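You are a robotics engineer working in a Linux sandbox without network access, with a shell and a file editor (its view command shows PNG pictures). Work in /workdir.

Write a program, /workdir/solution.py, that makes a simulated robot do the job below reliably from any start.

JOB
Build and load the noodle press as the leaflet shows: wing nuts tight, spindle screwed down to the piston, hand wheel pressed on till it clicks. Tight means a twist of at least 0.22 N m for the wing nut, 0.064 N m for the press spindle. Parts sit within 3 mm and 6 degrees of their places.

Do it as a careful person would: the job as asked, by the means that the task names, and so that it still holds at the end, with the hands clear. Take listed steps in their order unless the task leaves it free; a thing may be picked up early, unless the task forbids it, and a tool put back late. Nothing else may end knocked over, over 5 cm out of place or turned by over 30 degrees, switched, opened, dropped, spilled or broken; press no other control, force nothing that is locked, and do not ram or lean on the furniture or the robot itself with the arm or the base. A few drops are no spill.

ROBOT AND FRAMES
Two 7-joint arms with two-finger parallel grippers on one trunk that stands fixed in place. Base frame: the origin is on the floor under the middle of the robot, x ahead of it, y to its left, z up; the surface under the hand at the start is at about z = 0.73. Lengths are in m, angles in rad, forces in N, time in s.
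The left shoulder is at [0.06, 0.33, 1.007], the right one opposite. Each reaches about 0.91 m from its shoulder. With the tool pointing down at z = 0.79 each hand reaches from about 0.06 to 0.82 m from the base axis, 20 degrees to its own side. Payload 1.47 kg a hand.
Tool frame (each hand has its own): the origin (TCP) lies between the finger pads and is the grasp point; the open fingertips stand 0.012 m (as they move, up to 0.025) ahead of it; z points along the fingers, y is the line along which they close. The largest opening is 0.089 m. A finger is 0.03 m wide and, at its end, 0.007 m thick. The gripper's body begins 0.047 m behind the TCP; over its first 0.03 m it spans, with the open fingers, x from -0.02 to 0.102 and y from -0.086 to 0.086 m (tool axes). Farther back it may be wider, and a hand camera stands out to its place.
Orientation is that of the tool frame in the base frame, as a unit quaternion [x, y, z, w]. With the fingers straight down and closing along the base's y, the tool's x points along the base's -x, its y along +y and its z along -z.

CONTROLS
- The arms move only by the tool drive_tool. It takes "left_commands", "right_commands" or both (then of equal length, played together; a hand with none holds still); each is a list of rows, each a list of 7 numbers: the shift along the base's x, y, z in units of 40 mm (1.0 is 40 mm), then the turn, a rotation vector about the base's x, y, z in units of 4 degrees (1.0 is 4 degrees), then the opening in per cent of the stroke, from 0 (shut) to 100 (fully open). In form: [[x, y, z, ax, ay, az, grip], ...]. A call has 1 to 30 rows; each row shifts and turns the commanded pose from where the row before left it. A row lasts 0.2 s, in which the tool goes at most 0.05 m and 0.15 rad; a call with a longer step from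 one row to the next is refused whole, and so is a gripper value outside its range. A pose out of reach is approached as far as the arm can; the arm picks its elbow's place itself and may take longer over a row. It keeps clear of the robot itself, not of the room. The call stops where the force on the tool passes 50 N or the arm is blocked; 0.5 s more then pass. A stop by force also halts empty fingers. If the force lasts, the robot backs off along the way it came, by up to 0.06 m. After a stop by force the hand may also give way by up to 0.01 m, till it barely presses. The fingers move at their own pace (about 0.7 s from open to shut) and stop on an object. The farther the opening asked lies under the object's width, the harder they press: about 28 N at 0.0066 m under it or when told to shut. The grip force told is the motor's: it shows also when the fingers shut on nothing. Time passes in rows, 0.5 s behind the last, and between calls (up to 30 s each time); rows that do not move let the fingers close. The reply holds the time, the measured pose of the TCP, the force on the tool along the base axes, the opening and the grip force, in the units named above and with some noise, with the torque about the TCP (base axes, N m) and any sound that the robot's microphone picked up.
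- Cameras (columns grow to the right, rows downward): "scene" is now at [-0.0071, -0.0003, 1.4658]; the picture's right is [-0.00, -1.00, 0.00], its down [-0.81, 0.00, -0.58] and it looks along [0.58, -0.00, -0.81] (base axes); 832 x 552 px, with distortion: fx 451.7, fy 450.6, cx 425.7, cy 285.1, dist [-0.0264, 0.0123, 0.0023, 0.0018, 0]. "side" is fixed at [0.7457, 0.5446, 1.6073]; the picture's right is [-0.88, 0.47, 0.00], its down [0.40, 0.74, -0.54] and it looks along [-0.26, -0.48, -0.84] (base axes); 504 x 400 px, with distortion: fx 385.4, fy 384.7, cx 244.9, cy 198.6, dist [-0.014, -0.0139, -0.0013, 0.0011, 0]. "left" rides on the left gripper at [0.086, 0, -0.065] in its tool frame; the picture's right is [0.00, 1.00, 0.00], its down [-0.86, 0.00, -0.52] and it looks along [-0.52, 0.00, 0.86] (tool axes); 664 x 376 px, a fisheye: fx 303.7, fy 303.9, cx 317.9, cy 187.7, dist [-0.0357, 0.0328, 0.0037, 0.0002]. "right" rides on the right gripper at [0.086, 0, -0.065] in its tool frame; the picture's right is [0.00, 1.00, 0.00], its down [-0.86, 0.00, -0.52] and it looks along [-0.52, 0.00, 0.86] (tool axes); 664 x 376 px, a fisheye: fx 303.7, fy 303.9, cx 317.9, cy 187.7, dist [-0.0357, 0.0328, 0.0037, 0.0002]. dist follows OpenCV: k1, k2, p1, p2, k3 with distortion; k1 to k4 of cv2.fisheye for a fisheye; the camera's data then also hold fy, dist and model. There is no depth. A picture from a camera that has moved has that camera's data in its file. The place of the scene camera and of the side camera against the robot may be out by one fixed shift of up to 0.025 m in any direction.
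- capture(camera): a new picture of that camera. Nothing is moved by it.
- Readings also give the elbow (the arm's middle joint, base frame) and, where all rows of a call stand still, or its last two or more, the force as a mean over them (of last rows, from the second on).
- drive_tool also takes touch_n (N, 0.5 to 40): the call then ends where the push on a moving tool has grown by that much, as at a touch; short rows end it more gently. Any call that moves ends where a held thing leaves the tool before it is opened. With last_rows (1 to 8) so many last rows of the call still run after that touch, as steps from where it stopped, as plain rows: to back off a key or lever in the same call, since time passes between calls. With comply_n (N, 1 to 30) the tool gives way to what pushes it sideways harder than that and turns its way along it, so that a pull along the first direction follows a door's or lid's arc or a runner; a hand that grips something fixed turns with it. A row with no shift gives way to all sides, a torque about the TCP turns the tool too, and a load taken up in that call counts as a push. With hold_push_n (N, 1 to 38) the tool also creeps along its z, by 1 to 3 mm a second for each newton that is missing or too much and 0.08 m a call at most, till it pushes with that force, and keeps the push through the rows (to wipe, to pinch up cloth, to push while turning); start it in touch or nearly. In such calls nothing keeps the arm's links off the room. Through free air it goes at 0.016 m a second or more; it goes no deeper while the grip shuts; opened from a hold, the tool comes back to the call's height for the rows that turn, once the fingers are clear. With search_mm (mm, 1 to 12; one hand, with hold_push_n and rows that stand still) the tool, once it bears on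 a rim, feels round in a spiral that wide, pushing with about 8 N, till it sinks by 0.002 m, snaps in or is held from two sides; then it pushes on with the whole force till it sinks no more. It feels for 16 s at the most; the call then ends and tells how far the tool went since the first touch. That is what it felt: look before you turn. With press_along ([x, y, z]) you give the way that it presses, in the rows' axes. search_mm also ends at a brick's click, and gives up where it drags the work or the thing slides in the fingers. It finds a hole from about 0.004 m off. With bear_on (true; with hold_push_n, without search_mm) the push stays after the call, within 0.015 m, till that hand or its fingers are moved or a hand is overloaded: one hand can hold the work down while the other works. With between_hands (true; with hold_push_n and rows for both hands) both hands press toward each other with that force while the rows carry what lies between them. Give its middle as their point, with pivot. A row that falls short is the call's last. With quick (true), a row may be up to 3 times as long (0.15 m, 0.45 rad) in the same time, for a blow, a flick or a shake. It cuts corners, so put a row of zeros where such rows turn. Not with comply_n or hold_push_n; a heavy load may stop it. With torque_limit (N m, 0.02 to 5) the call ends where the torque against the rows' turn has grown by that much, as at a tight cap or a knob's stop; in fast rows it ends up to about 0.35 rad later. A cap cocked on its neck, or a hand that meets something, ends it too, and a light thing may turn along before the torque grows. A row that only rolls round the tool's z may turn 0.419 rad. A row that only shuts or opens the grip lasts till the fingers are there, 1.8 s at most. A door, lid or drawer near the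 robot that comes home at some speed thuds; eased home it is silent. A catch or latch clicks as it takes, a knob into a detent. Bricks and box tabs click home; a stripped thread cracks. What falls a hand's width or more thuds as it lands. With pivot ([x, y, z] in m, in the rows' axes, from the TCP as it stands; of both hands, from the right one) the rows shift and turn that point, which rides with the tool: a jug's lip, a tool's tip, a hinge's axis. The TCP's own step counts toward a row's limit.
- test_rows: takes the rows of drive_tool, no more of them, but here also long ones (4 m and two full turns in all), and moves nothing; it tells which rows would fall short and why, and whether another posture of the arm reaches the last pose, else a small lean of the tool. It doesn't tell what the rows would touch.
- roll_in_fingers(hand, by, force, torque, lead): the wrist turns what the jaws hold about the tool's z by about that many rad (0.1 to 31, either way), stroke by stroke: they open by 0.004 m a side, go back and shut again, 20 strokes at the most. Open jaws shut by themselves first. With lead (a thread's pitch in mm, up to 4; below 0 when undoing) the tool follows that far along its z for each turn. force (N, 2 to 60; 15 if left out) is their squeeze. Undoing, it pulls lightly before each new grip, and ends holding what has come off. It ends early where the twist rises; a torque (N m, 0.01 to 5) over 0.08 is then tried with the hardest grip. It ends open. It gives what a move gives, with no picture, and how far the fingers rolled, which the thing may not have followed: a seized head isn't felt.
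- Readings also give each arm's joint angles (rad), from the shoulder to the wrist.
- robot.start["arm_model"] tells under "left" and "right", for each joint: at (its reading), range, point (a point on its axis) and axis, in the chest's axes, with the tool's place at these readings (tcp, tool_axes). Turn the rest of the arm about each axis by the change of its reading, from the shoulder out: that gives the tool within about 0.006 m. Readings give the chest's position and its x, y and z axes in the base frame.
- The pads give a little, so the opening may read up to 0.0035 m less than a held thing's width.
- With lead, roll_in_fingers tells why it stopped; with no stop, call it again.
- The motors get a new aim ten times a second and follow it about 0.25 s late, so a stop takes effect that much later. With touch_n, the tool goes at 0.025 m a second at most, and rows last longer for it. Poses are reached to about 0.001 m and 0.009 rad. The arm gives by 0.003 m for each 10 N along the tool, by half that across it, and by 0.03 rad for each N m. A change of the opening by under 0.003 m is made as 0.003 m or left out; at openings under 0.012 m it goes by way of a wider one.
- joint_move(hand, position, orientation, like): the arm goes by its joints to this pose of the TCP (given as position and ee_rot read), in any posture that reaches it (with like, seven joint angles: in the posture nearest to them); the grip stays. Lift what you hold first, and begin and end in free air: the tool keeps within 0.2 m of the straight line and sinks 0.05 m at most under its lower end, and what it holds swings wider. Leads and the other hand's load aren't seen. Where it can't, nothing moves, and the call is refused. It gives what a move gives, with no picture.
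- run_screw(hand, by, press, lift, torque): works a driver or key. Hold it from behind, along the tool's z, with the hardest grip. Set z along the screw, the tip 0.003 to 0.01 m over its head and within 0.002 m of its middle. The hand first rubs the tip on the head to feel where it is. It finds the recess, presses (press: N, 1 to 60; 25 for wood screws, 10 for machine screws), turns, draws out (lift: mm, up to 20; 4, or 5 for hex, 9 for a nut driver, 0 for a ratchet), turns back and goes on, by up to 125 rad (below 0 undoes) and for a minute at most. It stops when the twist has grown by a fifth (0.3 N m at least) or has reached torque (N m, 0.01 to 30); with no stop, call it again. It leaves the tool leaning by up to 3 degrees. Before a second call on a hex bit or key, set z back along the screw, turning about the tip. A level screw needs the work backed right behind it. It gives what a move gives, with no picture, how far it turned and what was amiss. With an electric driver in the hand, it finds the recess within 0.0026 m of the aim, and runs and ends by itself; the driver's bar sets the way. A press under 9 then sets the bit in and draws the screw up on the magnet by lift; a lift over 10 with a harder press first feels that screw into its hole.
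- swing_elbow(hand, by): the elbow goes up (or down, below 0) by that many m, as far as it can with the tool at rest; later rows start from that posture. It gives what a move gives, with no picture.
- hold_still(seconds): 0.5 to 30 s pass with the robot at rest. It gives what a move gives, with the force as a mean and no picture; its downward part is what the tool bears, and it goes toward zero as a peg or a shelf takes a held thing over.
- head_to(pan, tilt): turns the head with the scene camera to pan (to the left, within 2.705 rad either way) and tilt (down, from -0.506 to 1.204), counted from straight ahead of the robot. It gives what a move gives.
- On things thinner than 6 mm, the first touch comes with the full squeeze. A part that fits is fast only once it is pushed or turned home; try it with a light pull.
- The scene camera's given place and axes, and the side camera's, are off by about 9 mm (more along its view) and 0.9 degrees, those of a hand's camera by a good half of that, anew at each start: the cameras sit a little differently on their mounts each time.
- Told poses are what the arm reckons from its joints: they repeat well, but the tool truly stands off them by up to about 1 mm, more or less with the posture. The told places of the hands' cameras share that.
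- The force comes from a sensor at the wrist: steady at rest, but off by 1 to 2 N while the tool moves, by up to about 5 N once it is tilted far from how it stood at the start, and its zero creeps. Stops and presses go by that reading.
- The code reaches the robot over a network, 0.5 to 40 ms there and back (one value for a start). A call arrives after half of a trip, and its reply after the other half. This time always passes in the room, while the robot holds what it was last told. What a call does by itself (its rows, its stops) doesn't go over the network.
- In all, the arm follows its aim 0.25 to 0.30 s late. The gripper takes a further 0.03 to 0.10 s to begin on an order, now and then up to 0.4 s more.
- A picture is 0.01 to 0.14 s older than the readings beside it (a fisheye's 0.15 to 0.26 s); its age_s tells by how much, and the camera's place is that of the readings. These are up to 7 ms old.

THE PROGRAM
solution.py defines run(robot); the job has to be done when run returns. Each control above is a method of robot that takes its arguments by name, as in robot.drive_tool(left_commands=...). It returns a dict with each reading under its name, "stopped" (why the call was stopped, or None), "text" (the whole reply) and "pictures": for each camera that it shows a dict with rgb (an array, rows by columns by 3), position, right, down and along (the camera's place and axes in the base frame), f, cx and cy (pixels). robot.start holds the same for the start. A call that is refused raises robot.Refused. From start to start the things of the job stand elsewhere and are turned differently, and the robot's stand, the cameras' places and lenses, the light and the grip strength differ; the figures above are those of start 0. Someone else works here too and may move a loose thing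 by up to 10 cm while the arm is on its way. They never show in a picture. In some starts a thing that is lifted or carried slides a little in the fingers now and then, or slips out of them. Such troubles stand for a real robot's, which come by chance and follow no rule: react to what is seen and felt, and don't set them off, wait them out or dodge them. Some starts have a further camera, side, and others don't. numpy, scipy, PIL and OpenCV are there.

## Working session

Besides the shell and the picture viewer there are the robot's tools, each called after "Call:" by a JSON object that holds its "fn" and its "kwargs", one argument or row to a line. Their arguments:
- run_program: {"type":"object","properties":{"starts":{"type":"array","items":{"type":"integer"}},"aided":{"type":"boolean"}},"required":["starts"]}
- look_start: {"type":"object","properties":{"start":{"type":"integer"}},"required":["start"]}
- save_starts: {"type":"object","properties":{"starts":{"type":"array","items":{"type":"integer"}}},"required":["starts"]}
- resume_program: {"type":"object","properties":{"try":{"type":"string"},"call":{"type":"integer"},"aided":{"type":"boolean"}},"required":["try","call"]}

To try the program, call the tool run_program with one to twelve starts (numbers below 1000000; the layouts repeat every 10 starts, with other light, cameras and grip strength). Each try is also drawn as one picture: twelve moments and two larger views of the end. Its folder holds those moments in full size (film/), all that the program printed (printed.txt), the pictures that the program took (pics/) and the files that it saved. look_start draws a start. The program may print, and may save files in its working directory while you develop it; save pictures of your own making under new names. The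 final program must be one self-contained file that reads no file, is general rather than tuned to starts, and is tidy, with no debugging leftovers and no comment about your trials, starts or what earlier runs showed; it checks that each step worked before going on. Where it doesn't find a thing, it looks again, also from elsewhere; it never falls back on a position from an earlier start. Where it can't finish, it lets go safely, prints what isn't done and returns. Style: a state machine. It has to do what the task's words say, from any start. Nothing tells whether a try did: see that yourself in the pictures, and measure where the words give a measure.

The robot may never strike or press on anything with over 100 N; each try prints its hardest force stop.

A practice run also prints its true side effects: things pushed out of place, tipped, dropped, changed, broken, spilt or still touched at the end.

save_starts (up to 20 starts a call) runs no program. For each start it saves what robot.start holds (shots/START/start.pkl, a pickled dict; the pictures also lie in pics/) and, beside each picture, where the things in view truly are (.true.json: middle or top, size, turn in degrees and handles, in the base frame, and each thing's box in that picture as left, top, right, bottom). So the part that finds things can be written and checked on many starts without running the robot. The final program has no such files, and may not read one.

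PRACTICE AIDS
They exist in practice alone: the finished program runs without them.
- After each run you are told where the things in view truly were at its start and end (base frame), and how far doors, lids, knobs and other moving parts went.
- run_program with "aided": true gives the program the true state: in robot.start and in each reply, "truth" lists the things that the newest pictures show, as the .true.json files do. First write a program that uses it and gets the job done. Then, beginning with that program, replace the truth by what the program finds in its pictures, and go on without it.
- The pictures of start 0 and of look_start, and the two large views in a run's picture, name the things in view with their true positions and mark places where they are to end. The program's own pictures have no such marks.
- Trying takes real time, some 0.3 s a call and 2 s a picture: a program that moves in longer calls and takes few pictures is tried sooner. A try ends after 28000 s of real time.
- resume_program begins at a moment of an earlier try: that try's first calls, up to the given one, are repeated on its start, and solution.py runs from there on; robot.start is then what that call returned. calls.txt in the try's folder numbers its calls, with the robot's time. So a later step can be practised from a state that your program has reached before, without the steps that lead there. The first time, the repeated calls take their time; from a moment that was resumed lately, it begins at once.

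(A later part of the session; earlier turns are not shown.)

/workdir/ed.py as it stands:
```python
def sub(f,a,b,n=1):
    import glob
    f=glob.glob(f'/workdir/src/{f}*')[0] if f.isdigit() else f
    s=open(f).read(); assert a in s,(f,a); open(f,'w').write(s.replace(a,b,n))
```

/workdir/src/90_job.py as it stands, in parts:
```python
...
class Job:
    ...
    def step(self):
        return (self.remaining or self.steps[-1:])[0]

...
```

```bash
cd /workdir && cat src/90_job*
```

```text
# ---------------------------------------------------------------- the job

# For the left hand, mirrored for the right one: x, y, heading and lean.
LOOKOUTS = [(0.40, 0.22, -160, -10), (0.45, 0.0, -160, -10), (0.62, 0.02, -170, 0), (0.66, 0.28, -150, 0),
            (0.60, 0.15, -90, 0), (0.68, 0.02, -20, -30), (0.72, 0.28, 0, -30), (0.42, 0.22, 0, -25),
            (0.55, 0.32, 80, 0), (0.60, 0.50, 80, 0)]
LOOKOUT_HEIGHT = 0.98
PARKING = (0.30, 0.50, 1.10)
OFFSETS = grid(spaced(-0.004, 0.004, 0.0004), spaced(-0.004, 0.004, 0.0004), [0.0])
PROBES = 14
WOUND_UP = 135
PATIENCE = 12


def lookouts(arm, place, rolls):
    """Tool poses from which the camera sees the place from several sides."""
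    over = pointing((min(place[0], 0.74), place[1], max(LOOKOUT_HEIGHT, place[2] + 0.09)), 0)
    return [arm.drawn_in(arm.with_roll(over, roll) @ frame((0.05, 0, 0))) for roll in rolls]


def likely_near(offset, spread):
    """A weight for each of the offsets at which a part is tried on its seat."""
    return 1 / (1 + ((OFFSETS - offset)[:, :2] ** 2).sum(1) / spread ** 2) ** 2


def after_miss(offset, cue):
    """How a try that stood on the rim changes these weights: the mouth is not there, but rather where the cue points."""
    away = (OFFSETS - offset)[:, :2]
    distance = np.linalg.norm(away, axis=1) + 1e-9
    return (1 - 0.95 * np.exp(-0.5 * (distance / 0.00045) ** 2)) * np.exp(np.clip(away @ cue[:2] / distance, -2, 2))


class Job:
    """A state machine: each state is a method that returns the next one."""

    def __init__(self, robot):
        self.robot = robot
        self.faults = (Trouble, robot.Refused, ValueError, IndexError, cv2.error)
        self.arms = [Arm(robot, "left", 1), Arm(robot, "right", -1)]
        self.bench, self.steps = Bench(), leaflet_steps()
        self.plan, self.views = None, []
        self.held, self.sighted = None, None
        self.begin_step()

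    def begin_step(self):
        self.tries, self.failed, self.turned, self.fastened = 0, [], 0.0, False

    def run(self, state=None):
        state = state or self.survey
        while state:
            try:
                state = state()
            except self.faults as trouble:
                print(f"{self.step.kind}: {trouble}")
                if "passed its limit" in str(trouble):
                    self.bench.doubt_press()
                self.tries += 1
                state = self.recover if self.tries < PATIENCE + 4 else self.give_up

    # The step at hand

    @property
    def remaining(self):
        return self.steps[len(self.bench.built):]

    @property
    def step(self):
        return (self.remaining or self.steps[-1:])[0]

    @property
    def in_hand(self):
        """The part that is held, at the pose that it has now."""
        return replace(self.plan.thing, pose=self.plan.arm.pose @ self.held)

    @property
    def way_home(self):
        """The state that completes this step once its part is in the seat."""
        return {"wing nut": self.screw, "spindle": self.screw, "wheel": self.press, "seal": self.wipe}.get(self.step.kind, self.release)

    def sits(self, thing):
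        aside, above, tilt = self.bench.offset(thing, self.step)
        return np.hypot(aside, above) < 0.003 and tilt < 5 and (self.fastened or not self.step.catch)

    def mounted(self, thing):
        """Whether the thing is on its thread or pin, so that it must not be lifted."""
        aside, above, tilt = self.bench.offset(thing, self.step)
        return thing.kind == self.step.kind and self.step.catch and aside < 0.005 and tilt < 12 and -0.006 < above < self.step.catch + 0.004

    # Moving about

    def room_for(self, arm):
        if self.held is not None and arm is self.plan.arm:
            return clearance(arm, self.bench.obstacles(self.plan.thing), arm.width, (self.plan.thing.shape, self.held))
        return clearance(arm, self.bench.obstacles(), max(arm.width, arm.opening))

    def travel(self, arm, goal):
        """While it is not known where the press stands, the way leads high over it."""
        arm.follow(route(arm, goal, self.room_for(arm), CRUISING_HEIGHT if self.bench.loose("base") else LOOKOUT_HEIGHT - 0.005))
        if arm.elbow[2] < SHOULDER[2] + 0.03:
            arm.lift_elbow()

    def park(self, arm):
        """Brings the arm to its own side; where rows do not get there, by its joints from high over the table."""
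        parking = pointing(np.multiply(PARKING, (1, arm.side, 1)), 30 * arm.side)
        try:
            if gap(arm.aim, parking) > 0.02:
                self.travel(arm, parking)
        except Trouble:
            arm.lift_elbow()
            arm.drive(line(arm.aim, shifted(arm.aim, (PARKING[2] - arm.aim[2, 3]) * UP), 0.02))
            if arm.pose[2, 3] < PARKING[2] - 0.06:
                raise
        if arm.drift > 0.35 or gap(arm.aim, parking) > 0.02:
            arm.straighten_out(parking)

    def make_room_for(self, arm):
        for other in self.arms:
            if other is not arm or arm.drift > 0.7:
                self.park(other)

    def looks_from(self, arm, tools):
        self.make_room_for(arm)
        arm.opening, views = FULL_OPENING, []
        room = self.room_for(arm)
        for tool in filter(lambda tool: room(tool) > SAFE, tools):
            self.travel(arm, tool)
            views.append(arm.look())
        return views

    # Finding and planning

    def survey(self):
        """Looks the table over with both hands, learns how their cameras sit and finds every part.
        A later survey looks from other places."""
        views, bench = [], self.bench
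        for arm in self.arms:
            strays = bool(bench.things) * RANDOM.uniform(-1, 1, np.shape(LOOKOUTS)) * (0.04, 0.05, 10, 8)
            own = self.looks_from(arm, [arm.drawn_in(pointing((x, y * arm.side, LOOKOUT_HEIGHT), heading * arm.side, lean))
                                        for x, y, heading, lean in LOOKOUTS + strays])
            correction = mount_error(own)
            arm.mount = arm.mount @ correction
            for view in own:
                view.pose = view.pose @ correction
            views += own
        bench.things = bench.things or [find_leaflet(views)]
        bench.take_stock(views, WORK_AREA)
        bench.clutter = find_clutter(views, bench.things)
        return self.choose

    def search(self):
        """Looks from all sides at the place where the part was last."""
        thing = self.plan.thing
        arm = min(self.arms, key=lambda arm: np.linalg.norm(arm.shoulder - thing.middle))
        views = self.looks_from(arm, lookouts(arm, thing.middle, range(-125, 126, 50)))
        area = [(at - 0.16, at + 0.16) for at in thing.middle[:2]]
        if thing.kind == self.step.kind:
            self.bench.look_in_seat(thing, self.step, views)
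        self.bench.take_stock(views, area)
        return self.survey if thing.missing else self.choose

    def choose(self):
        """Ticks the step off if its part sits. Else plans a move: to the seat, or first to where a better grasp can be had."""
        self.plan, bench, step = None, self.bench, self.step
        if not self.remaining:
            return self.finish
        if self.tries >= PATIENCE:
            return self.give_up
        if not (bench.loose(step.kind) and bench.loose("base")):
            raise Trouble("the part is not to be seen")
        seat = bench.seat(step)
        thing = min(bench.loose(step.kind), key=lambda thing: gap(thing.pose, seat.poses[0]))
        if self.sits(thing):
            thing.pose = upright(thing, bench.place(step)[2, 3])
            bench.built.append(thing)
            self.begin_step()
            return self.choose
        self.tries += 1
        planner = bench.planner(bench.burden(thing))
        seats = [seat] * (planner.thing is thing)
        if not self.mounted(thing):
            seats = itertools.chain(seats, [replace(seat, final=False)] * (planner.thing.kind == step.kind == "spindle"),
                                    bench.free_seats(planner.thing, tilt_of(planner.thing.pose) - 45 if planner.fallen else 0))
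        self.plan = next(filter(None, (planner.plan(self.arms, seat, self.failed) for seat in seats)), None)
        if not (self.plan or self.mounted(thing)):
            self.plan = planner.pushing(self.arms)
        if not self.plan:
            raise Trouble("no grasp reaches the part")
        return self.approach

    # Taking a part

    def approach(self):
        """Brings the open hand near the part and looks whether it still stands there."""
        plan, arm = self.plan, self.plan.arm
        self.make_room_for(arm)
        arm.set_opening(min(arm.opening, plan.take.opening))
        arm.opening, self.views = plan.take.opening, []
        self.travel(arm, backed_off(plan.take.part @ plan.grasp.pose, HOVER))
        self.sight_part(0.005)
        return self.take if plan.seat else self.push

    def sight_part(self, reach):
        """Looks at the part and carries the planned grasp over to where it is seen; gives the tool's pose.
        Views from one side may leave the height of a lying part open: then it is kept as it was."""
        plan, thing, known = self.plan, self.plan.thing, self.bench.things
        self.views.append(plan.arm.look())
        stands = tilt_of(thing.pose) < 1
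        for views, freedoms in ((self.views[-1:] if stands else self.views, None), (self.views, None if stands else ON_TABLE)):
            seen = tracked(thing, views, known, reach, freedoms)
            if 0 < seen.score < 0.15:
                break
            if seen.score > 0.8 * sure(thing.kind) and abs(seen.middle[2] - thing.middle[2]) < 0.005 and seen.sunk < 0.001:
                plan.take.part = seen.pose @ np.linalg.inv(thing.pose) @ plan.take.part
                thing.pose = seen.pose
                return plan.take.part @ plan.grasp.pose
        raise Trouble("the part is no longer where it was")

    def take(self):
        """Puts the fingers around the part, measures it between them and shuts them."""
        plan, arm, grasp = self.plan, self.plan.arm, self.plan.grasp
        tool = backed_off(plan.take.part @ grasp.pose, 0.007 * grasp.by_wall)
        arm.move(backed_off(tool, 0.045))
        if arm.feel(tool, 0.005):
            raise Trouble("the hand met something on its way to the part")
        arm.follow([tool])
        tool = self.sight_part(0.003)
        if grasp.by_wall:
            arm.move(backed_off(tool, 0.006))
            arm.feel(backed_off(tool, -0.004), 0.0007, 2.5)
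            if arm.pose[2, 3] > tool[2, 3] - 0.0009:
                arm.set_opening(0)
                arm.set_opening(plan.take.opening)
                arm.feel(backed_off(tool, -0.008), 0.0007, 4.0)
        elif gap(tool, arm.pose) > 0.001:
            arm.move(tool)
        arm.set_opening(grasp.shut)
        if not arm.grips(grasp):
            raise Trouble("the fingers did not shut on the part")
        self.held = np.linalg.inv(arm.pose) @ plan.take.part
        self.held[1, 3] = np.linalg.inv(grasp.pose)[1, 3]
        if self.mounted(plan.thing):
            arm.move(plumb((*plan.leave.part[:2, 3], arm.aim[2, 3]), arm.aim))
            return self.way_home
        self.sighted = self.sight_hold(arm.look(), self.held, 0.0015)
        if self.sighted.score > 0.3:
            self.held[1, 3] = self.sighted.pose[1, 3]
        return self.carry

    def push(self):
        """Sets the shut fingers behind a part that no grasp reaches, and pushes it along."""
        plan, arm = self.plan, self.plan.arm
        stroke = (plan.leave.part - plan.take.part)[:3, 3] * (1, 1, 0)
        start = shifted(plan.leave.part @ plan.grasp.pose, -stroke)
        arm.move(backed_off(start, 0.045))
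        arm.feel(start, 0.005)
        if gap(arm.aim, start) < 0.003:
            arm.feel(shifted(arm.aim, stroke), 0.004, 7.0)
        arm.move(backed_off(arm.aim, 0.05), 0.008)
        return self.search

    def sight_hold(self, view, held, reach):
        """The part in the tool's frame, as the view shows it: it may have slid between the pads or swung about their middle."""
        plan, pose, across = self.plan, view.tool @ held, view.tool[:3, 1]
        pads = carry(view.tool, (0, 0, fingertip(plan.grasp.width) - 0.006))
        freedoms = np.array([[*across, 0, 0, 0], [*UP, 0, 0, 0], [*np.cross(across, pose[:3, 3] - pads), *across]])
        seen, score = fit(plan.thing.shape, pose, [view], freedoms, reach, held=True)
        return Thing(plan.thing.kind, np.linalg.inv(view.tool) @ seen, score)

    def check_hold(self, view):
        """Makes sure that the part is still held, and allows for what it has slid since it was last seen."""
        if not self.plan.arm.grips(self.plan.grasp):
            raise Trouble("the part has left the fingers")
        near, far = (self.sight_hold(view, self.sighted.pose, reach) for reach in (0.0015, 0.008))
        seen = far if far.score > near.score + 0.08 else near
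        change = seen.pose @ np.linalg.inv(self.sighted.pose)
        if seen.score > 0.3 and np.linalg.norm(seen.skin - self.sighted.skin, axis=1).max() > 0.0025:
            self.held, self.sighted = change @ self.held, seen
            if tilt_of(change) > 8 and self.plan.seat.final:
                raise Trouble("the part has swung in the fingers")

    # Putting it in place

    def carry(self):
        """Lifts the part and brings it over its seat, looking first from the side and then from straight above.
        After a failed try it looks from more sides."""
        plan, arm = self.plan, self.plan.arm
        lifts = np.array([shifted(arm.aim, height * UP) for height in np.arange(0.035, 0.19, 0.01)])
        free = self.bench.obstacles(plan.thing).around(arm.aim[:3, 3]).distances(plan.thing.shape, lifts @ self.held).min(1)
        arm.move(arm.drawn_in(lifts[np.argmax(free > 0.008)]), 0.008)
        over = shifted(plan.leave.part, (plan.seat.mouth + 0.03 - plan.leave.part[2, 3]) * UP) @ np.linalg.inv(self.held)
        if plan.seat.final and plan.thing.kind in THREADS:
            over = arm.with_roll(over, WOUND_UP)
            plan.leave.part[:3, :3] = (over @ self.held)[:3, :3]
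        back, room = -0.03 * over[:3, 0] * (1, 1, 0) / np.linalg.norm(over[:2, 0]), self.room_for(arm)
        asides = (arm.drawn_in(shifted(over, carry(turn("z", yaw), back) + height * UP))
                  for height in (0.015, 0.06, 0.12) for yaw in (0, 80, -80, 40, -40) if plan.seat.on_press)
        self.views, count = [], 3 if self.failed else 1
        for tool in [*itertools.islice(filter(lambda tool: room(tool) > SAFE, asides), count), over]:
            self.travel(arm, tool)
            self.views.append(arm.look())
        return self.align

    def align(self):
        """Measures how the part sits in the fingers and where its seat is, with the same camera."""
        plan = self.plan
        self.check_hold(self.views[-1])
        if plan.seat.on_press:
            for view in self.views:
                view.hide(Thing(plan.thing.kind, view.tool @ self.held))
            self.bench.sight_press(self.views, self.step.receiver, self.bench.besides(plan.thing))
            poses = self.bench.seat(self.step).poses
            plan.leave.part = poses[np.einsum("nij,ij->n", poses[:, :3, :3], plan.leave.part[:3, :3]).argmax()]
        return self.loosen if plan.grasp.by_wall and plan.seat.on_press else self.insert

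    def loosen(self):
        """The seal clings to the inner finger: the outer one is opened clear of the die, and the inner one takes it in alone."""
        plan, arm = self.plan, self.plan.arm
        arm.move(shifted(plan.leave.part, (plan.seat.mouth + 0.003 - plan.leave.part[2, 3]) * UP) @ np.linalg.inv(self.held))
        width = arm.width
        arm.set_opening(width + 0.011)
        self.held[1, 3] += np.sign(self.held[1, 3]) * (arm.width - width) / 2
        plan.leave.drop = 0.0
        return self.insert

    def insert(self):
        """Lowers the part by feel; where it stands on a rim, it is tried a little to the side, the way the rim pushes it."""
        plan, arm = self.plan, self.plan.arm
        rim = mouth = plan.seat.mouth - plan.leave.part[2, 3]
        enough = plan.leave.drop + np.clip(0.6 * (rim - plan.leave.drop), 0.002, 0.005)
        belief, unloaded, self.turned = likely_near(0, 0.0012), arm.force, 0.0
        for probe in range(PROBES):
            seated = plan.leave.part @ np.linalg.inv(self.held)
            aimed, level = shifted(seated, OFFSETS[belief.argmax()]), max(rim, plan.leave.drop) + 0.004
            arm.move(shifted(aimed, level * UP))
            above = arm.pose
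            if level > mouth:
                unloaded = (unloaded + arm.force) / 2
            self.lower(aimed, level)
            reached, slid = (arm.pose - seated)[:3, 3], (arm.pose - above)[:3, 3]
            if reached[2] < enough or not plan.seat.on_press:
                return self.way_home if plan.seat.final else self.release
            if reached[2] < rim - 0.007:
                rim, belief = reached[2], likely_near(reached, 0.0008)
            belief = belief ** 0.85 * after_miss(reached, 2 * (arm.force - unloaded) + 600 * slid)
            if probe % 4 == 3 and not plan.grasp.by_wall:
                self.check_hold(arm.look())
        arm.move(shifted(arm.aim, 0.02 * UP), 0.005)
        raise Trouble("the part does not go into its seat")

    def lower(self, seated, level):
        """Goes down from this level over the seat till something is felt, slowly at both ends of the way."""
        arm, last = self.plan.arm, self.plan.leave.drop or -0.003
        for height, step, push in ((max(level - 0.03, last), 0.001, self.step.push), (last + 0.007, 0.004, 6.0), (last, 0.001, 5.0)):
            if height < level and arm.feel(shifted(seated, height * UP), step, push):
                break
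            level = min(level, height)

    def screw(self):
        """Turns the part down its thread stroke by stroke, with a light push, till it bears."""
        arm, thread = self.plan.arm, THREADS[self.step.kind]
        while self.turned < 2 * thread.whole:
            if arm.wrist_roll < 45 - WOUND_UP:
                self.regrip(thread)
            before = arm.wrist_roll
            stopped = arm.roll(before + WOUND_UP, thread.pace, 0.0015, torque_limit=thread.bearing)
            self.turned += before - arm.wrist_roll
            if stopped and self.turned < 0.6 * thread.whole:
                raise Trouble("the thread binds before the part is down")
            if stopped:
                return self.tighten
        raise Trouble("the thread does not take")

    def regrip(self, thread):
        """Opens, turns back by a stroke and shuts again, at the height from which the part is driven home."""
        arm, grasp = self.plan.arm, self.plan.grasp
        height = self.bench.place(self.step)[2, 3] + thread.tips + fingertip(grasp.width)
        arm.set_opening(thread.clear)
        arm.roll(-thread.stroke, 22, arm.aim[2, 3] - height)
        arm.set_opening(0)
        if not arm.grips(grasp):
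            raise Trouble("the part is not on its thread")

    def tighten(self):
        """Twists on in small steps till the wrist feels the twist that is wanted."""
        plan, arm, thread = self.plan, self.plan.arm, THREADS[self.step.kind]
        arm.set_opening(thread.clear)
        slack = arm.resting_twist()
        arm.set_opening(0)
        if arm.wrist_roll < 70 - WOUND_UP:
            self.regrip(thread)
        for _ in range(32):
            arm.roll(2.5, 2.5)
            if arm.torque[2] - slack > thread.tight and arm.resting_twist() - slack > 0.85 * thread.tight:
                self.fastened, plan.leave.opening = True, thread.clear
                return self.release
        self.tries += 1
        return self.screw if self.tries < PATIENCE else self.recover

    def press(self):
        """Lets go of the wheel on its pin and presses on its hub with the shut fingers till it clicks."""
        plan, arm = self.plan, self.plan.arm
        plan.thing.pose, arm.sounds = self.in_hand.pose, ""
        arm.set_opening(plan.leave.opening)
        self.held, place = None, self.bench.place(self.step)
        on_hub = plumb(carry(place, (plan.thing.shape.high[2] + fingertip(0)) * UP), arm.aim)
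        arm.move(backed_off(on_hub, 0.016))
        arm.set_opening(0)
        for push in (25, 31, 37):
            arm.feel(backed_off(on_hub, -0.04), 0.002, push)
            self.fastened = any(sound in arm.sounds for sound in ("snap", "click"))
            if self.fastened:
                break
        arm.move(backed_off(on_hub, 0.04), 0.008)
        if not self.fastened:
            raise Trouble("the wheel does not click")
        plan.thing.pose = place
        arm.set_opening(FULL_OPENING)
        return self.check

    def wipe(self):
        """Wipes the seal off the inner finger against the die's wall, till it is seen to lie in the die.
        The finger sways along its width meanwhile, which works its corners free."""
        plan, arm, thing = self.plan, self.plan.arm, self.plan.thing
        seated, opening, held = arm.aim, arm.opening, self.held
        thing.pose, self.held = self.bench.place(self.step), None
        for sway in (0.003, 0.0035, 0.004):
            arm.set_opening(opening)
            if gap(arm.aim, seated) > 0.01:
                arm.move(backed_off(seated, 0.03))
                arm.feel(seated, 0.001)
            for wider in (0.009, 0.015):
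                arm.set_opening(opening + wider)
                arm.drive([arm.aim @ frame((side * sway, 0, 0)) for side in np.repeat((1, -1, 1, -1, 0), 3)])
            arm.set_opening(opening + 0.011)
            arm.move(backed_off(seated, 0.05), 0.008)
            if lines(thing, self.bench.named(self.step.receiver), arm.look()):
                return self.choose
        arm.set_opening(0)
        self.held = held if arm.grips(plan.grasp) else None
        raise Trouble("the seal does not stay in the die")

    def release(self):
        """Lets go and draws the hand back. A part that is not left standing comes to rest in its own way."""
        plan, arm, thing = self.plan, self.plan.arm, self.plan.thing
        thing.pose, stands = self.in_hand.pose, tilt_of(plan.leave.part) < 1
        if stands:
            thing.pose = upright(thing, plan.leave.part[2, 3] - self.fastened * self.step.catch)
        arm.set_opening(plan.leave.opening)
        self.held = None
        arm.move(backed_off(arm.aim, 0.05), 0.008)
        return self.check if stands else self.search

    def check(self):
        """Looks whether the part stands where it was left; in doubt, from other sides too."""
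        plan, arm, thing = self.plan, self.plan.arm, self.plan.thing
        views, slips = [arm.look()], range(0, 41, 10) if thing.kind == "wing nut" else [0]
        for tool in [*lookouts(arm, thing.middle, np.clip(arm.wrist_roll + np.array([0, -70, 70]), -140, 140)), None]:
            seen = max((tracked(replace(thing, pose=thing.pose @ turn("z", slip)), views, self.bench.things, 0.003)
                        for slip in slips), key=lambda fit: fit.score)
            if seen.score > sure(thing.kind) and (not plan.seat.final or self.sits(seen)):
                thing.pose = seen.pose
                return self.choose
            if tool is None:
                raise Trouble("the part is not seen where it was left")
            views += self.looks_from(arm, [tool])

    # When something has gone wrong, and at the end

    def recover(self):
        """Sets down what the hand still holds, or draws the empty hand back to look for the part."""
        if not self.plan:
            return self.survey if self.tries < PATIENCE else self.give_up
        plan, arm, thing = self.plan, self.plan.arm, self.plan.thing
        self.failed.append((arm, plan.grasp))
        if self.held is not None:
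            thing.pose = self.in_hand.pose
            arm.set_opening(plan.grasp.shut)
            if plan.grasp.by_wall and arm.grips(plan.grasp):
                self.held[1, 3] = self.sighted.pose[1, 3]
                return self.carry
            if arm.grips(plan.grasp) and not self.mounted(thing):
                return self.divert
            if not self.mounted(thing):
                thing.pose = upright(thing, TABLE)
            self.held = None
        arm.set_opening(max(plan.take.opening, arm.opening))
        arm.drive(line(arm.aim, arm.drawn_in(backed_off(arm.aim, 0.05)), 0.008))
        arm.lift_elbow()
        return self.search

    def divert(self):
        """Finds a free spot for the held part, from where it can be taken anew."""
        plan = self.plan
        planner, grasp = self.bench.planner(plan.thing), replace(plan.grasp, pose=np.linalg.inv(self.held))
        for seat in self.bench.free_seats(plan.thing, 90):
            leave = planner.leaving(plan.arm, grasp, seat, planner.others.around(seat.poses[0, :3, 3]), 7.0)
            if leave.part is not None:
                plan.seat, plan.leave = seat, leave
                return self.carry
        raise Trouble("there is no spot to set the part down")

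    def give_up(self):
        """Lowers what is still held till it touches, lets go of it and tells what is left."""
        print("Not done:", ", ".join(step.kind for step in self.remaining))
        with contextlib.suppress(*self.faults):
            if self.held is not None:
                arm = self.plan.arm
                arm.feel(shifted(arm.aim, (TABLE - arm.aim[2, 3]) * UP), 0.003)
                arm.set_opening(arm.width + 0.02)
                self.held = None
                arm.move(backed_off(arm.aim, 0.05), 0.008)
        return self.finish

    def finish(self):
        for arm in self.arms:
            with contextlib.suppress(*self.faults):
                self.park(arm)


def run(robot):
    Job(robot).run()
```

```bash
cd /workdir && cat > /tmp/e1.py <<'EOF'
from ed import sub
sub('90', """        if thing.kind == self.step.kind:
            self.bench.look_in_seat""", """        if thing.kind == self.step.kind and not self.step.catch:
            self.bench.look_in_seat""")
EOF
PYTHONPATH=$PYTHONPATH:/workdir python3 /tmp/e1.py; cat src/80_steps.py; cat build.sh; cat devtail.py; cat fin.py
```

```text
# ---------------------------------------------------------------- the leaflet's steps

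@dataclass(frozen=True)
class Step:
    """One part to put in place. In the frame of the part that receives it: its place, and the height of the mouth.
    It may be let slide so far, and be aimed by so much play toward the press's axis.
    A part with a catch stops that high over its place and is screwed or pressed from there.
    The push is that with which it feels for the mouth."""
    kind: str
    receiver: str
    place: tuple
    mouth: float
    slide: float = 0.0
    play: float = 0.0
    catch: float = 0.0
    push: float = 3.5


def leaflet_steps():
    tip, yoke = ROD_TOP + 0.003, PLATE + 0.050
    bridge = yoke + EYE + 0.070

    def on_rods(kind, z, **more):
        return [Step(kind, "base", (side * ROD_X, ROD_Y, z), tip, **more) for side in SIDES]

    return [Step("bowl", "base", (0, ROD_Y, PLATE), RING_TOP),
            Step("copper die", "base", (-DIE_X, DIE_Y, PLATE), RING_TOP),
            Step("black die", "base", (DIE_X, DIE_Y, PLATE), RING_TOP),
            Step("sieve", "bowl", (0, 0, 0.005), 0.012, play=0.003),
            *on_rods("short pillar", PLATE, slide=0.06),
            Step("yoke", "base", (0, ROD_Y, yoke), tip, slide=0.01),
            Step("brass die", "yoke", (0, 0, 0), EYE, slide=0.003, play=0.0004),
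            Step("seal", "brass die", (0, 0, 0.012), 0.024, slide=0.014, play=0.0004),
            Step("barrel", "brass die", (0, 0, 0.016), 0.024, play=0.0004),
            Step("dough", "barrel", (0, 0, -0.012), 0.050, slide=0.04, play=0.0004),
            Step("piston", "barrel", (0, 0, 0.036), 0.050, slide=0.01, play=0.0004),
            *on_rods("long pillar", yoke + EYE, slide=0.02),
            Step("bridge", "base", (0, ROD_Y, bridge), tip),
            *on_rods("wing nut", bridge + EYE, catch=0.008),
            Step("spindle", "bridge", (0, 0, -0.006), 0.020, catch=0.008),
            Step("wheel", "spindle", (0, 0, 0.064), 0.075, catch=0.004, push=8.0)]


@dataclass(frozen=True)
class Thread:
    """How a part is screwed home. In degrees: the whole turn, that of a stroke and that of a row. The height of the
    fingertips over the part's place, and the opening that clears it. The twists at which it bears and is tight."""
    whole: float
    stroke: float
    pace: float
    tips: float
    clear: float
    bearing: float
    tight: float


THREADS = {"wing nut": Thread(2100, 180, 22, 0.0035, 0.056, 0.15, 0.42),
           "spindle": Thread(1400, 270, 12, 0.0510, 0.044, 0.09, 0.16)}


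#!/bin/bash
# build.sh final  |  build.sh "python settings" [experiment.py]
cd /workdir
if [ "$1" = final ]; then cat src/*.py > solution.py; else
{ cat src/*.py; echo; echo "STOP=99; TMAX=9999; PRELOAD=None; SKIP=(); RESUME=None; EXPERIMENT=None; STATES='survey choose approach take carry align insert release check recover search give_up finish screw tighten press loosen wipe divert push'.split()"; echo "$1"; cat devtail.py; [ -n "$2" ] && cat "$2"; } > solution.py; fi
python3 -c "import ast;ast.parse(open('solution.py').read())"


# ================= DEV
import pickle, time, traceback, os
np.set_printoptions(precision=2, suppress=True, linewidth=200)
cv2.setNumThreads(1)
import ctypes
    for _f in ('scipy_openblas_set_num_threads64_', 'scipy_openblas_set_num_threads', 'openblas_set_num_threads'):
        if hasattr(ctypes.CDLL(_l), _f): getattr(ctypes.CDLL(_l), _f)(1)
LOG = open('log.txt', 'w', buffering=1)
def log(*a): LOG.write(' '.join(map(str, a)) + '\n')
class Proxy:
    def __init__(s, r, n=0): s.r = r; s.n = n; s.start = dict(r.start, pictures=pickle.load(open('/workdir/shots/0/start.pkl', 'rb'))['pictures']) if RESUME else r.start; s.Refused = r.Refused; s.t = r.start['time']; s.truth = None
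    def __getattr__(s, name):
        if name.startswith('__'): raise AttributeError(name)
        f = getattr(s.r, name)
        def call(**k):
            s.n += 1
            try: r = f(**k)
            except s.Refused as e: log(f'  #{s.n} {name} REFUSED', e); raise
            h = k.get('hand') or ('left' if 'left_commands' in k else 'right')
            if name == 'capture': log(f'  #{s.n} capture'); s.truth = r.get('truth')
            elif name == 'test_rows': log(f'  #{s.n} test', r['text'][:300].replace('\n', ' '))
            else:
                s.t = r['time']
                extra = [l for l in r['text'].split('\n') if not l.startswith(('left_', 'right_', 'time', 'chest', 'head', 'stopped', 'stops so far')) and 'joints allow' not in l]
                o = {a: b for a, b in k.items() if not a.endswith('commands')}
                log(f"  #{s.n} t{r['time']:.0f} {'' if name == 'drive_tool' else name} {h[0]} n{len(k.get(h + '_commands', []))} {o or ''}", r[h + '_position'], 'F', r.get(h + '_mean force', r[h + '_contact_force']), 'T', r[h + '_torque'], 'w', r[h + '_width'], r[h + '_finger_force'], 'q', np.degrees(np.array(r[h + '_joint angles'])[[0, 1, 2, 4, 6]]).round().astype(int), (r['stopped'] or '')[:70], *extra)
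            return r
        return call
LOOKS = []
TN = {'noodle press base':'base','noodle bowl':'bowl','bamboo sieve':'sieve','ring yoke':'yoke','press bridge':'bridge','red seal':'seal','brass barrel':'barrel','rice dough':'dough','wooden piston':'piston'}
_look = Arm.look
def look(self):
    v = _look(self); v.n = self.robot.n; T = self.robot.truth
    LOOKS.append(dict(n=v.n, arm=self.name, tool=v.tool, opening=v.opening, mount=self.mount, state=getattr(JOB, 'now', ''), kind=JOB.plan and JOB.plan.thing.kind, held=None if JOB.held is None else JOB.held.copy(), things=[(t.kind, t.pose.copy()) for t in JOB.bench.things], truth=T))
    if T and JOB.plan and JOB.now not in ('search', 'survey', 'approach'):
        th = JOB.plan.thing if JOB.held is None else JOB.in_hand
        ds = [(np.array(t['centre']) - th.middle) * 1e3 for t in (T['things'] if isinstance(T, dict) else T) if TN.get(t['name'], t['name']) == th.kind and 'centre' in t]
        if ds: log('    truth-belief', min(ds, key=np.linalg.norm).round(1))
    return v
Arm.look = look
_fitted = fitted
def fitted(thing, views, known, reach, freedoms=None, least_colour=0.0):
    r = _fitted(thing, views, known, reach, freedoms, least_colour)
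    if JOB.now not in ('survey', 'search') or (JOB.plan and thing is JOB.plan.thing): log(f'    fit {thing.kind} {r.score:.2f} d', (r.pose[:3, 3] - thing.pose[:3, 3]) * 1e3, 'rot', Rotation.from_matrix(r.pose[:3, :3] @ thing.pose[:3, :3].T).as_rotvec(degrees=True), 'at', r.pose[:3, 3].round(4).tolist())
    return r
_sight_hold = Job.sight_hold
def sight_hold(self, view, held, reach):
    r = _sight_hold(self, view, held, reach)
    log(f'    inhand {r.kind} {reach} {r.score:.2f} d', (r.pose[:3, 3] - held[:3, 3]) * 1e3, 'rot', Rotation.from_matrix(r.pose[:3, :3] @ held[:3, :3].T).as_rotvec(degrees=True))
    return r
Job.sight_hold = sight_hold
def desc(arm, t):
    p = arm.posture(t); return f"sw{np.degrees(np.linalg.norm(p[3:6])):.0f} r{np.degrees(p[6]):.0f} s{arm.stretch(t):.3f} b{arm.bend(t):.2f}"
def snapshot(job):
    B = job.bench
    return dict(things=[(t.kind, t.pose) for t in B.things], clutter=B.clutter, placed=[B.things.index(t) for t in B.built], fastened=job.fastened, mounts=[a.mount for a in job.arms], woods=[a.wood for a in job.arms], aims=[a.aim for a in job.arms], openings=[a.opening for a in job.arms], n=job.robot.n)
def restore(job, d):
    B = job.bench; B.things = [Thing(k, p) for k, p in d['things']]; B.clutter = d['clutter']; B.built = [B.things[i] for i in d.get('placed', [])]
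    job.fastened = d.get('fastened', False); job.robot.n = d.get('n', 0)
    for a, m in zip(job.arms, d['mounts']): a.mount = m
    for a, m in zip(job.arms, d.get('woods', [])): a.wood = m
    for a, aim, o in zip(job.arms, d.get('aims', []), d.get('openings', [])): a.aim, a.opening = aim, o
SNAPS = []
def wrap(name):
    f = getattr(Job, name)
    def g(self):
        self.now = name; t0 = time.process_time(); n0 = self.robot.n; done = len(self.bench.built)
        if name == 'choose':
            SNAPS.append(snapshot(self)); save()
            if done >= STOP or self.robot.t - self.robot.start['time'] > TMAX: return self.finish
        log(f'{name} [{done}] {self.step.kind} #{self.robot.n}')
        try: r = f(self)
        except Trouble as e: log('  TROUBLE', e); raise
        if name == 'choose' and self.plan:
            p = self.plan; G = p.grasp.pose; tip = carry(G, (0, 0, fingertip(p.grasp.width))); z = G[:3, 2]
            log(f"  PLAN {p.thing.kind} {'D' if not p.seat else 'F' if p.seat.final else 'P' if p.seat.on_press else 'S'} {p.arm.name} cost {p.grasp.cost+p.take.cost+p.leave.cost:.1f} ({p.grasp.cost:.1f} {p.take.cost:.1f} {p.leave.cost:.1f}) w {p.grasp.width} lean {np.degrees(np.arctan2(-z[0],-z[2])):.0f}/{np.degrees(np.arcsin(z[1])):.0f} tip {(tip*1e3).round()} drop {p.leave.drop} | {desc(p.arm,p.take.part@G)} | {desc(p.arm,p.leave.part@G)} cpu {time.process_time()-t0:.1f}")
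        if name in ('insert', 'screw', 'tighten'):
            d = (self.in_hand.pose - self.plan.leave.part)[:3, 3] * 1e3
            log(f'    height {self.plan.thing.kind}{"" if name == "insert" else " " + name} {d[2]:.1f} drop {self.plan.leave.drop*1e3} off', d[:2], 'calls', self.robot.n - n0, 'offset', np.array(self.bench.offset(self.in_hand, self.step)) * (1e3, 1e3, 1))
        if name in ('survey', 'search'): log('  found', [(t.kind, 'MISSING' if t.missing else '', t.middle.round(3).tolist(), round(tilt_of(t.pose))) for t in self.bench.things if name == 'survey' or t.missing or t is self.plan.thing], f'cpu {time.process_time()-t0:.1f}')
        return r
    g.__name__ = name
    setattr(Job, name, g)
for _n in STATES:
    if hasattr(Job, _n): wrap(_n)
def save(): pickle.dump(dict(snaps=SNAPS, looks=LOOKS), open('dev.pkl', 'wb'))
def which(robot):
    import glob
    P = {int(f.split('/')[-2]): pickle.load(open(f, 'rb'))['pictures']['scene']['position'] for f in glob.glob('/workdir/shots/*/start.pkl')}
    return min(P, key=lambda k: np.abs(np.subtract(P[k], robot.start['pictures']['scene']['position'])).sum())
def print(*a): log('PRINT', *a)
def run(robot):
    import builtins
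    log(os.getcwd())
    global JOB
    JOB = job = Job(Proxy(robot)); job.now = ''
    try:
        state = None
        if PRELOAD:
            job.k = which(robot); restore(job, pickle.load(open(f'/workdir/tmp/pre_{job.k}.pkl', 'rb'))); state = job.choose
        job.steps = [s for s in job.steps if s.kind not in SKIP]
        if RESUME:
            ds = [d for f in RESUME for d in pickle.load(open(f'/workdir/runs/{f}/dev.pkl', 'rb'))['snaps']]
            d = min(ds, key=lambda d: sum(np.abs(a.pose - aim).sum() for a, aim in zip(job.arms, d['aims'])))
            restore(job, d); state = job.choose
        EXPERIMENT(job, state) if EXPERIMENT else job.run(state)
    except Exception:
        traceback.print_exc(file=LOG); builtins.print(traceback.format_exc()[-600:])
    save(); builtins.print('done', len(job.bench.built), 't', job.robot.t, 'cpu', round(time.process_time()), 'MB', __import__('resource').getrusage(0).ru_maxrss // 1024)
# views of a run of the final build
exec(open('/workdir/vis.py').read())
_r=pickle.load(open('/workdir/shots/0/start.pkl','rb'))
def _rel(arm):
    q=_r['pictures'][arm]; t0=frame(_r[arm+'_position'],Rotation.from_quat(_r[arm+'_ee_rot']).as_matrix())
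    return np.linalg.inv(frame(q['position'],camera_axes(q)))@t0
def names(run): return sorted([f.split('/')[-1][:-4] for f in glob.glob(f'/workdir/runs/{run}/pics/*.png') if f.endswith(('left.png','right.png')) and '/000_' not in f],key=lambda s:int(s.split('_')[0]))
def raw(run,name,opening,mount=None):
    g=f'/workdir/runs/{run}/pics/{name}'; arm=name.split('_')[1]; p=json.load(open(g+'.json')); p['rgb']=np.array(Image.open(g+'.png').convert('RGB'))
    tool=frame(p['position'],camera_axes(p))@_rel(arm)
    return View(p,tool,opening,lever(0,arm) if mount is None else mount,wood_of(f'/workdir/runs/{run}/pics',arm))
@functools.cache
def mount_of(run,arm):
    import os
    f=f'/workdir/tmp/mount_{run}_{arm}.npy'
    if not os.path.exists(f): np.save(f,lever(0,arm)@mount_error([raw(run,n,0.089) for n in names(run)[:20] if n.endswith(arm)]))
    return np.load(f)
def fview(run,n,opening=0.089):
    name=next(s for s in names(run) if int(s.split('_')[0])==n)
    return raw(run,name,opening,mount_of(run,name.split('_')[1]))
```

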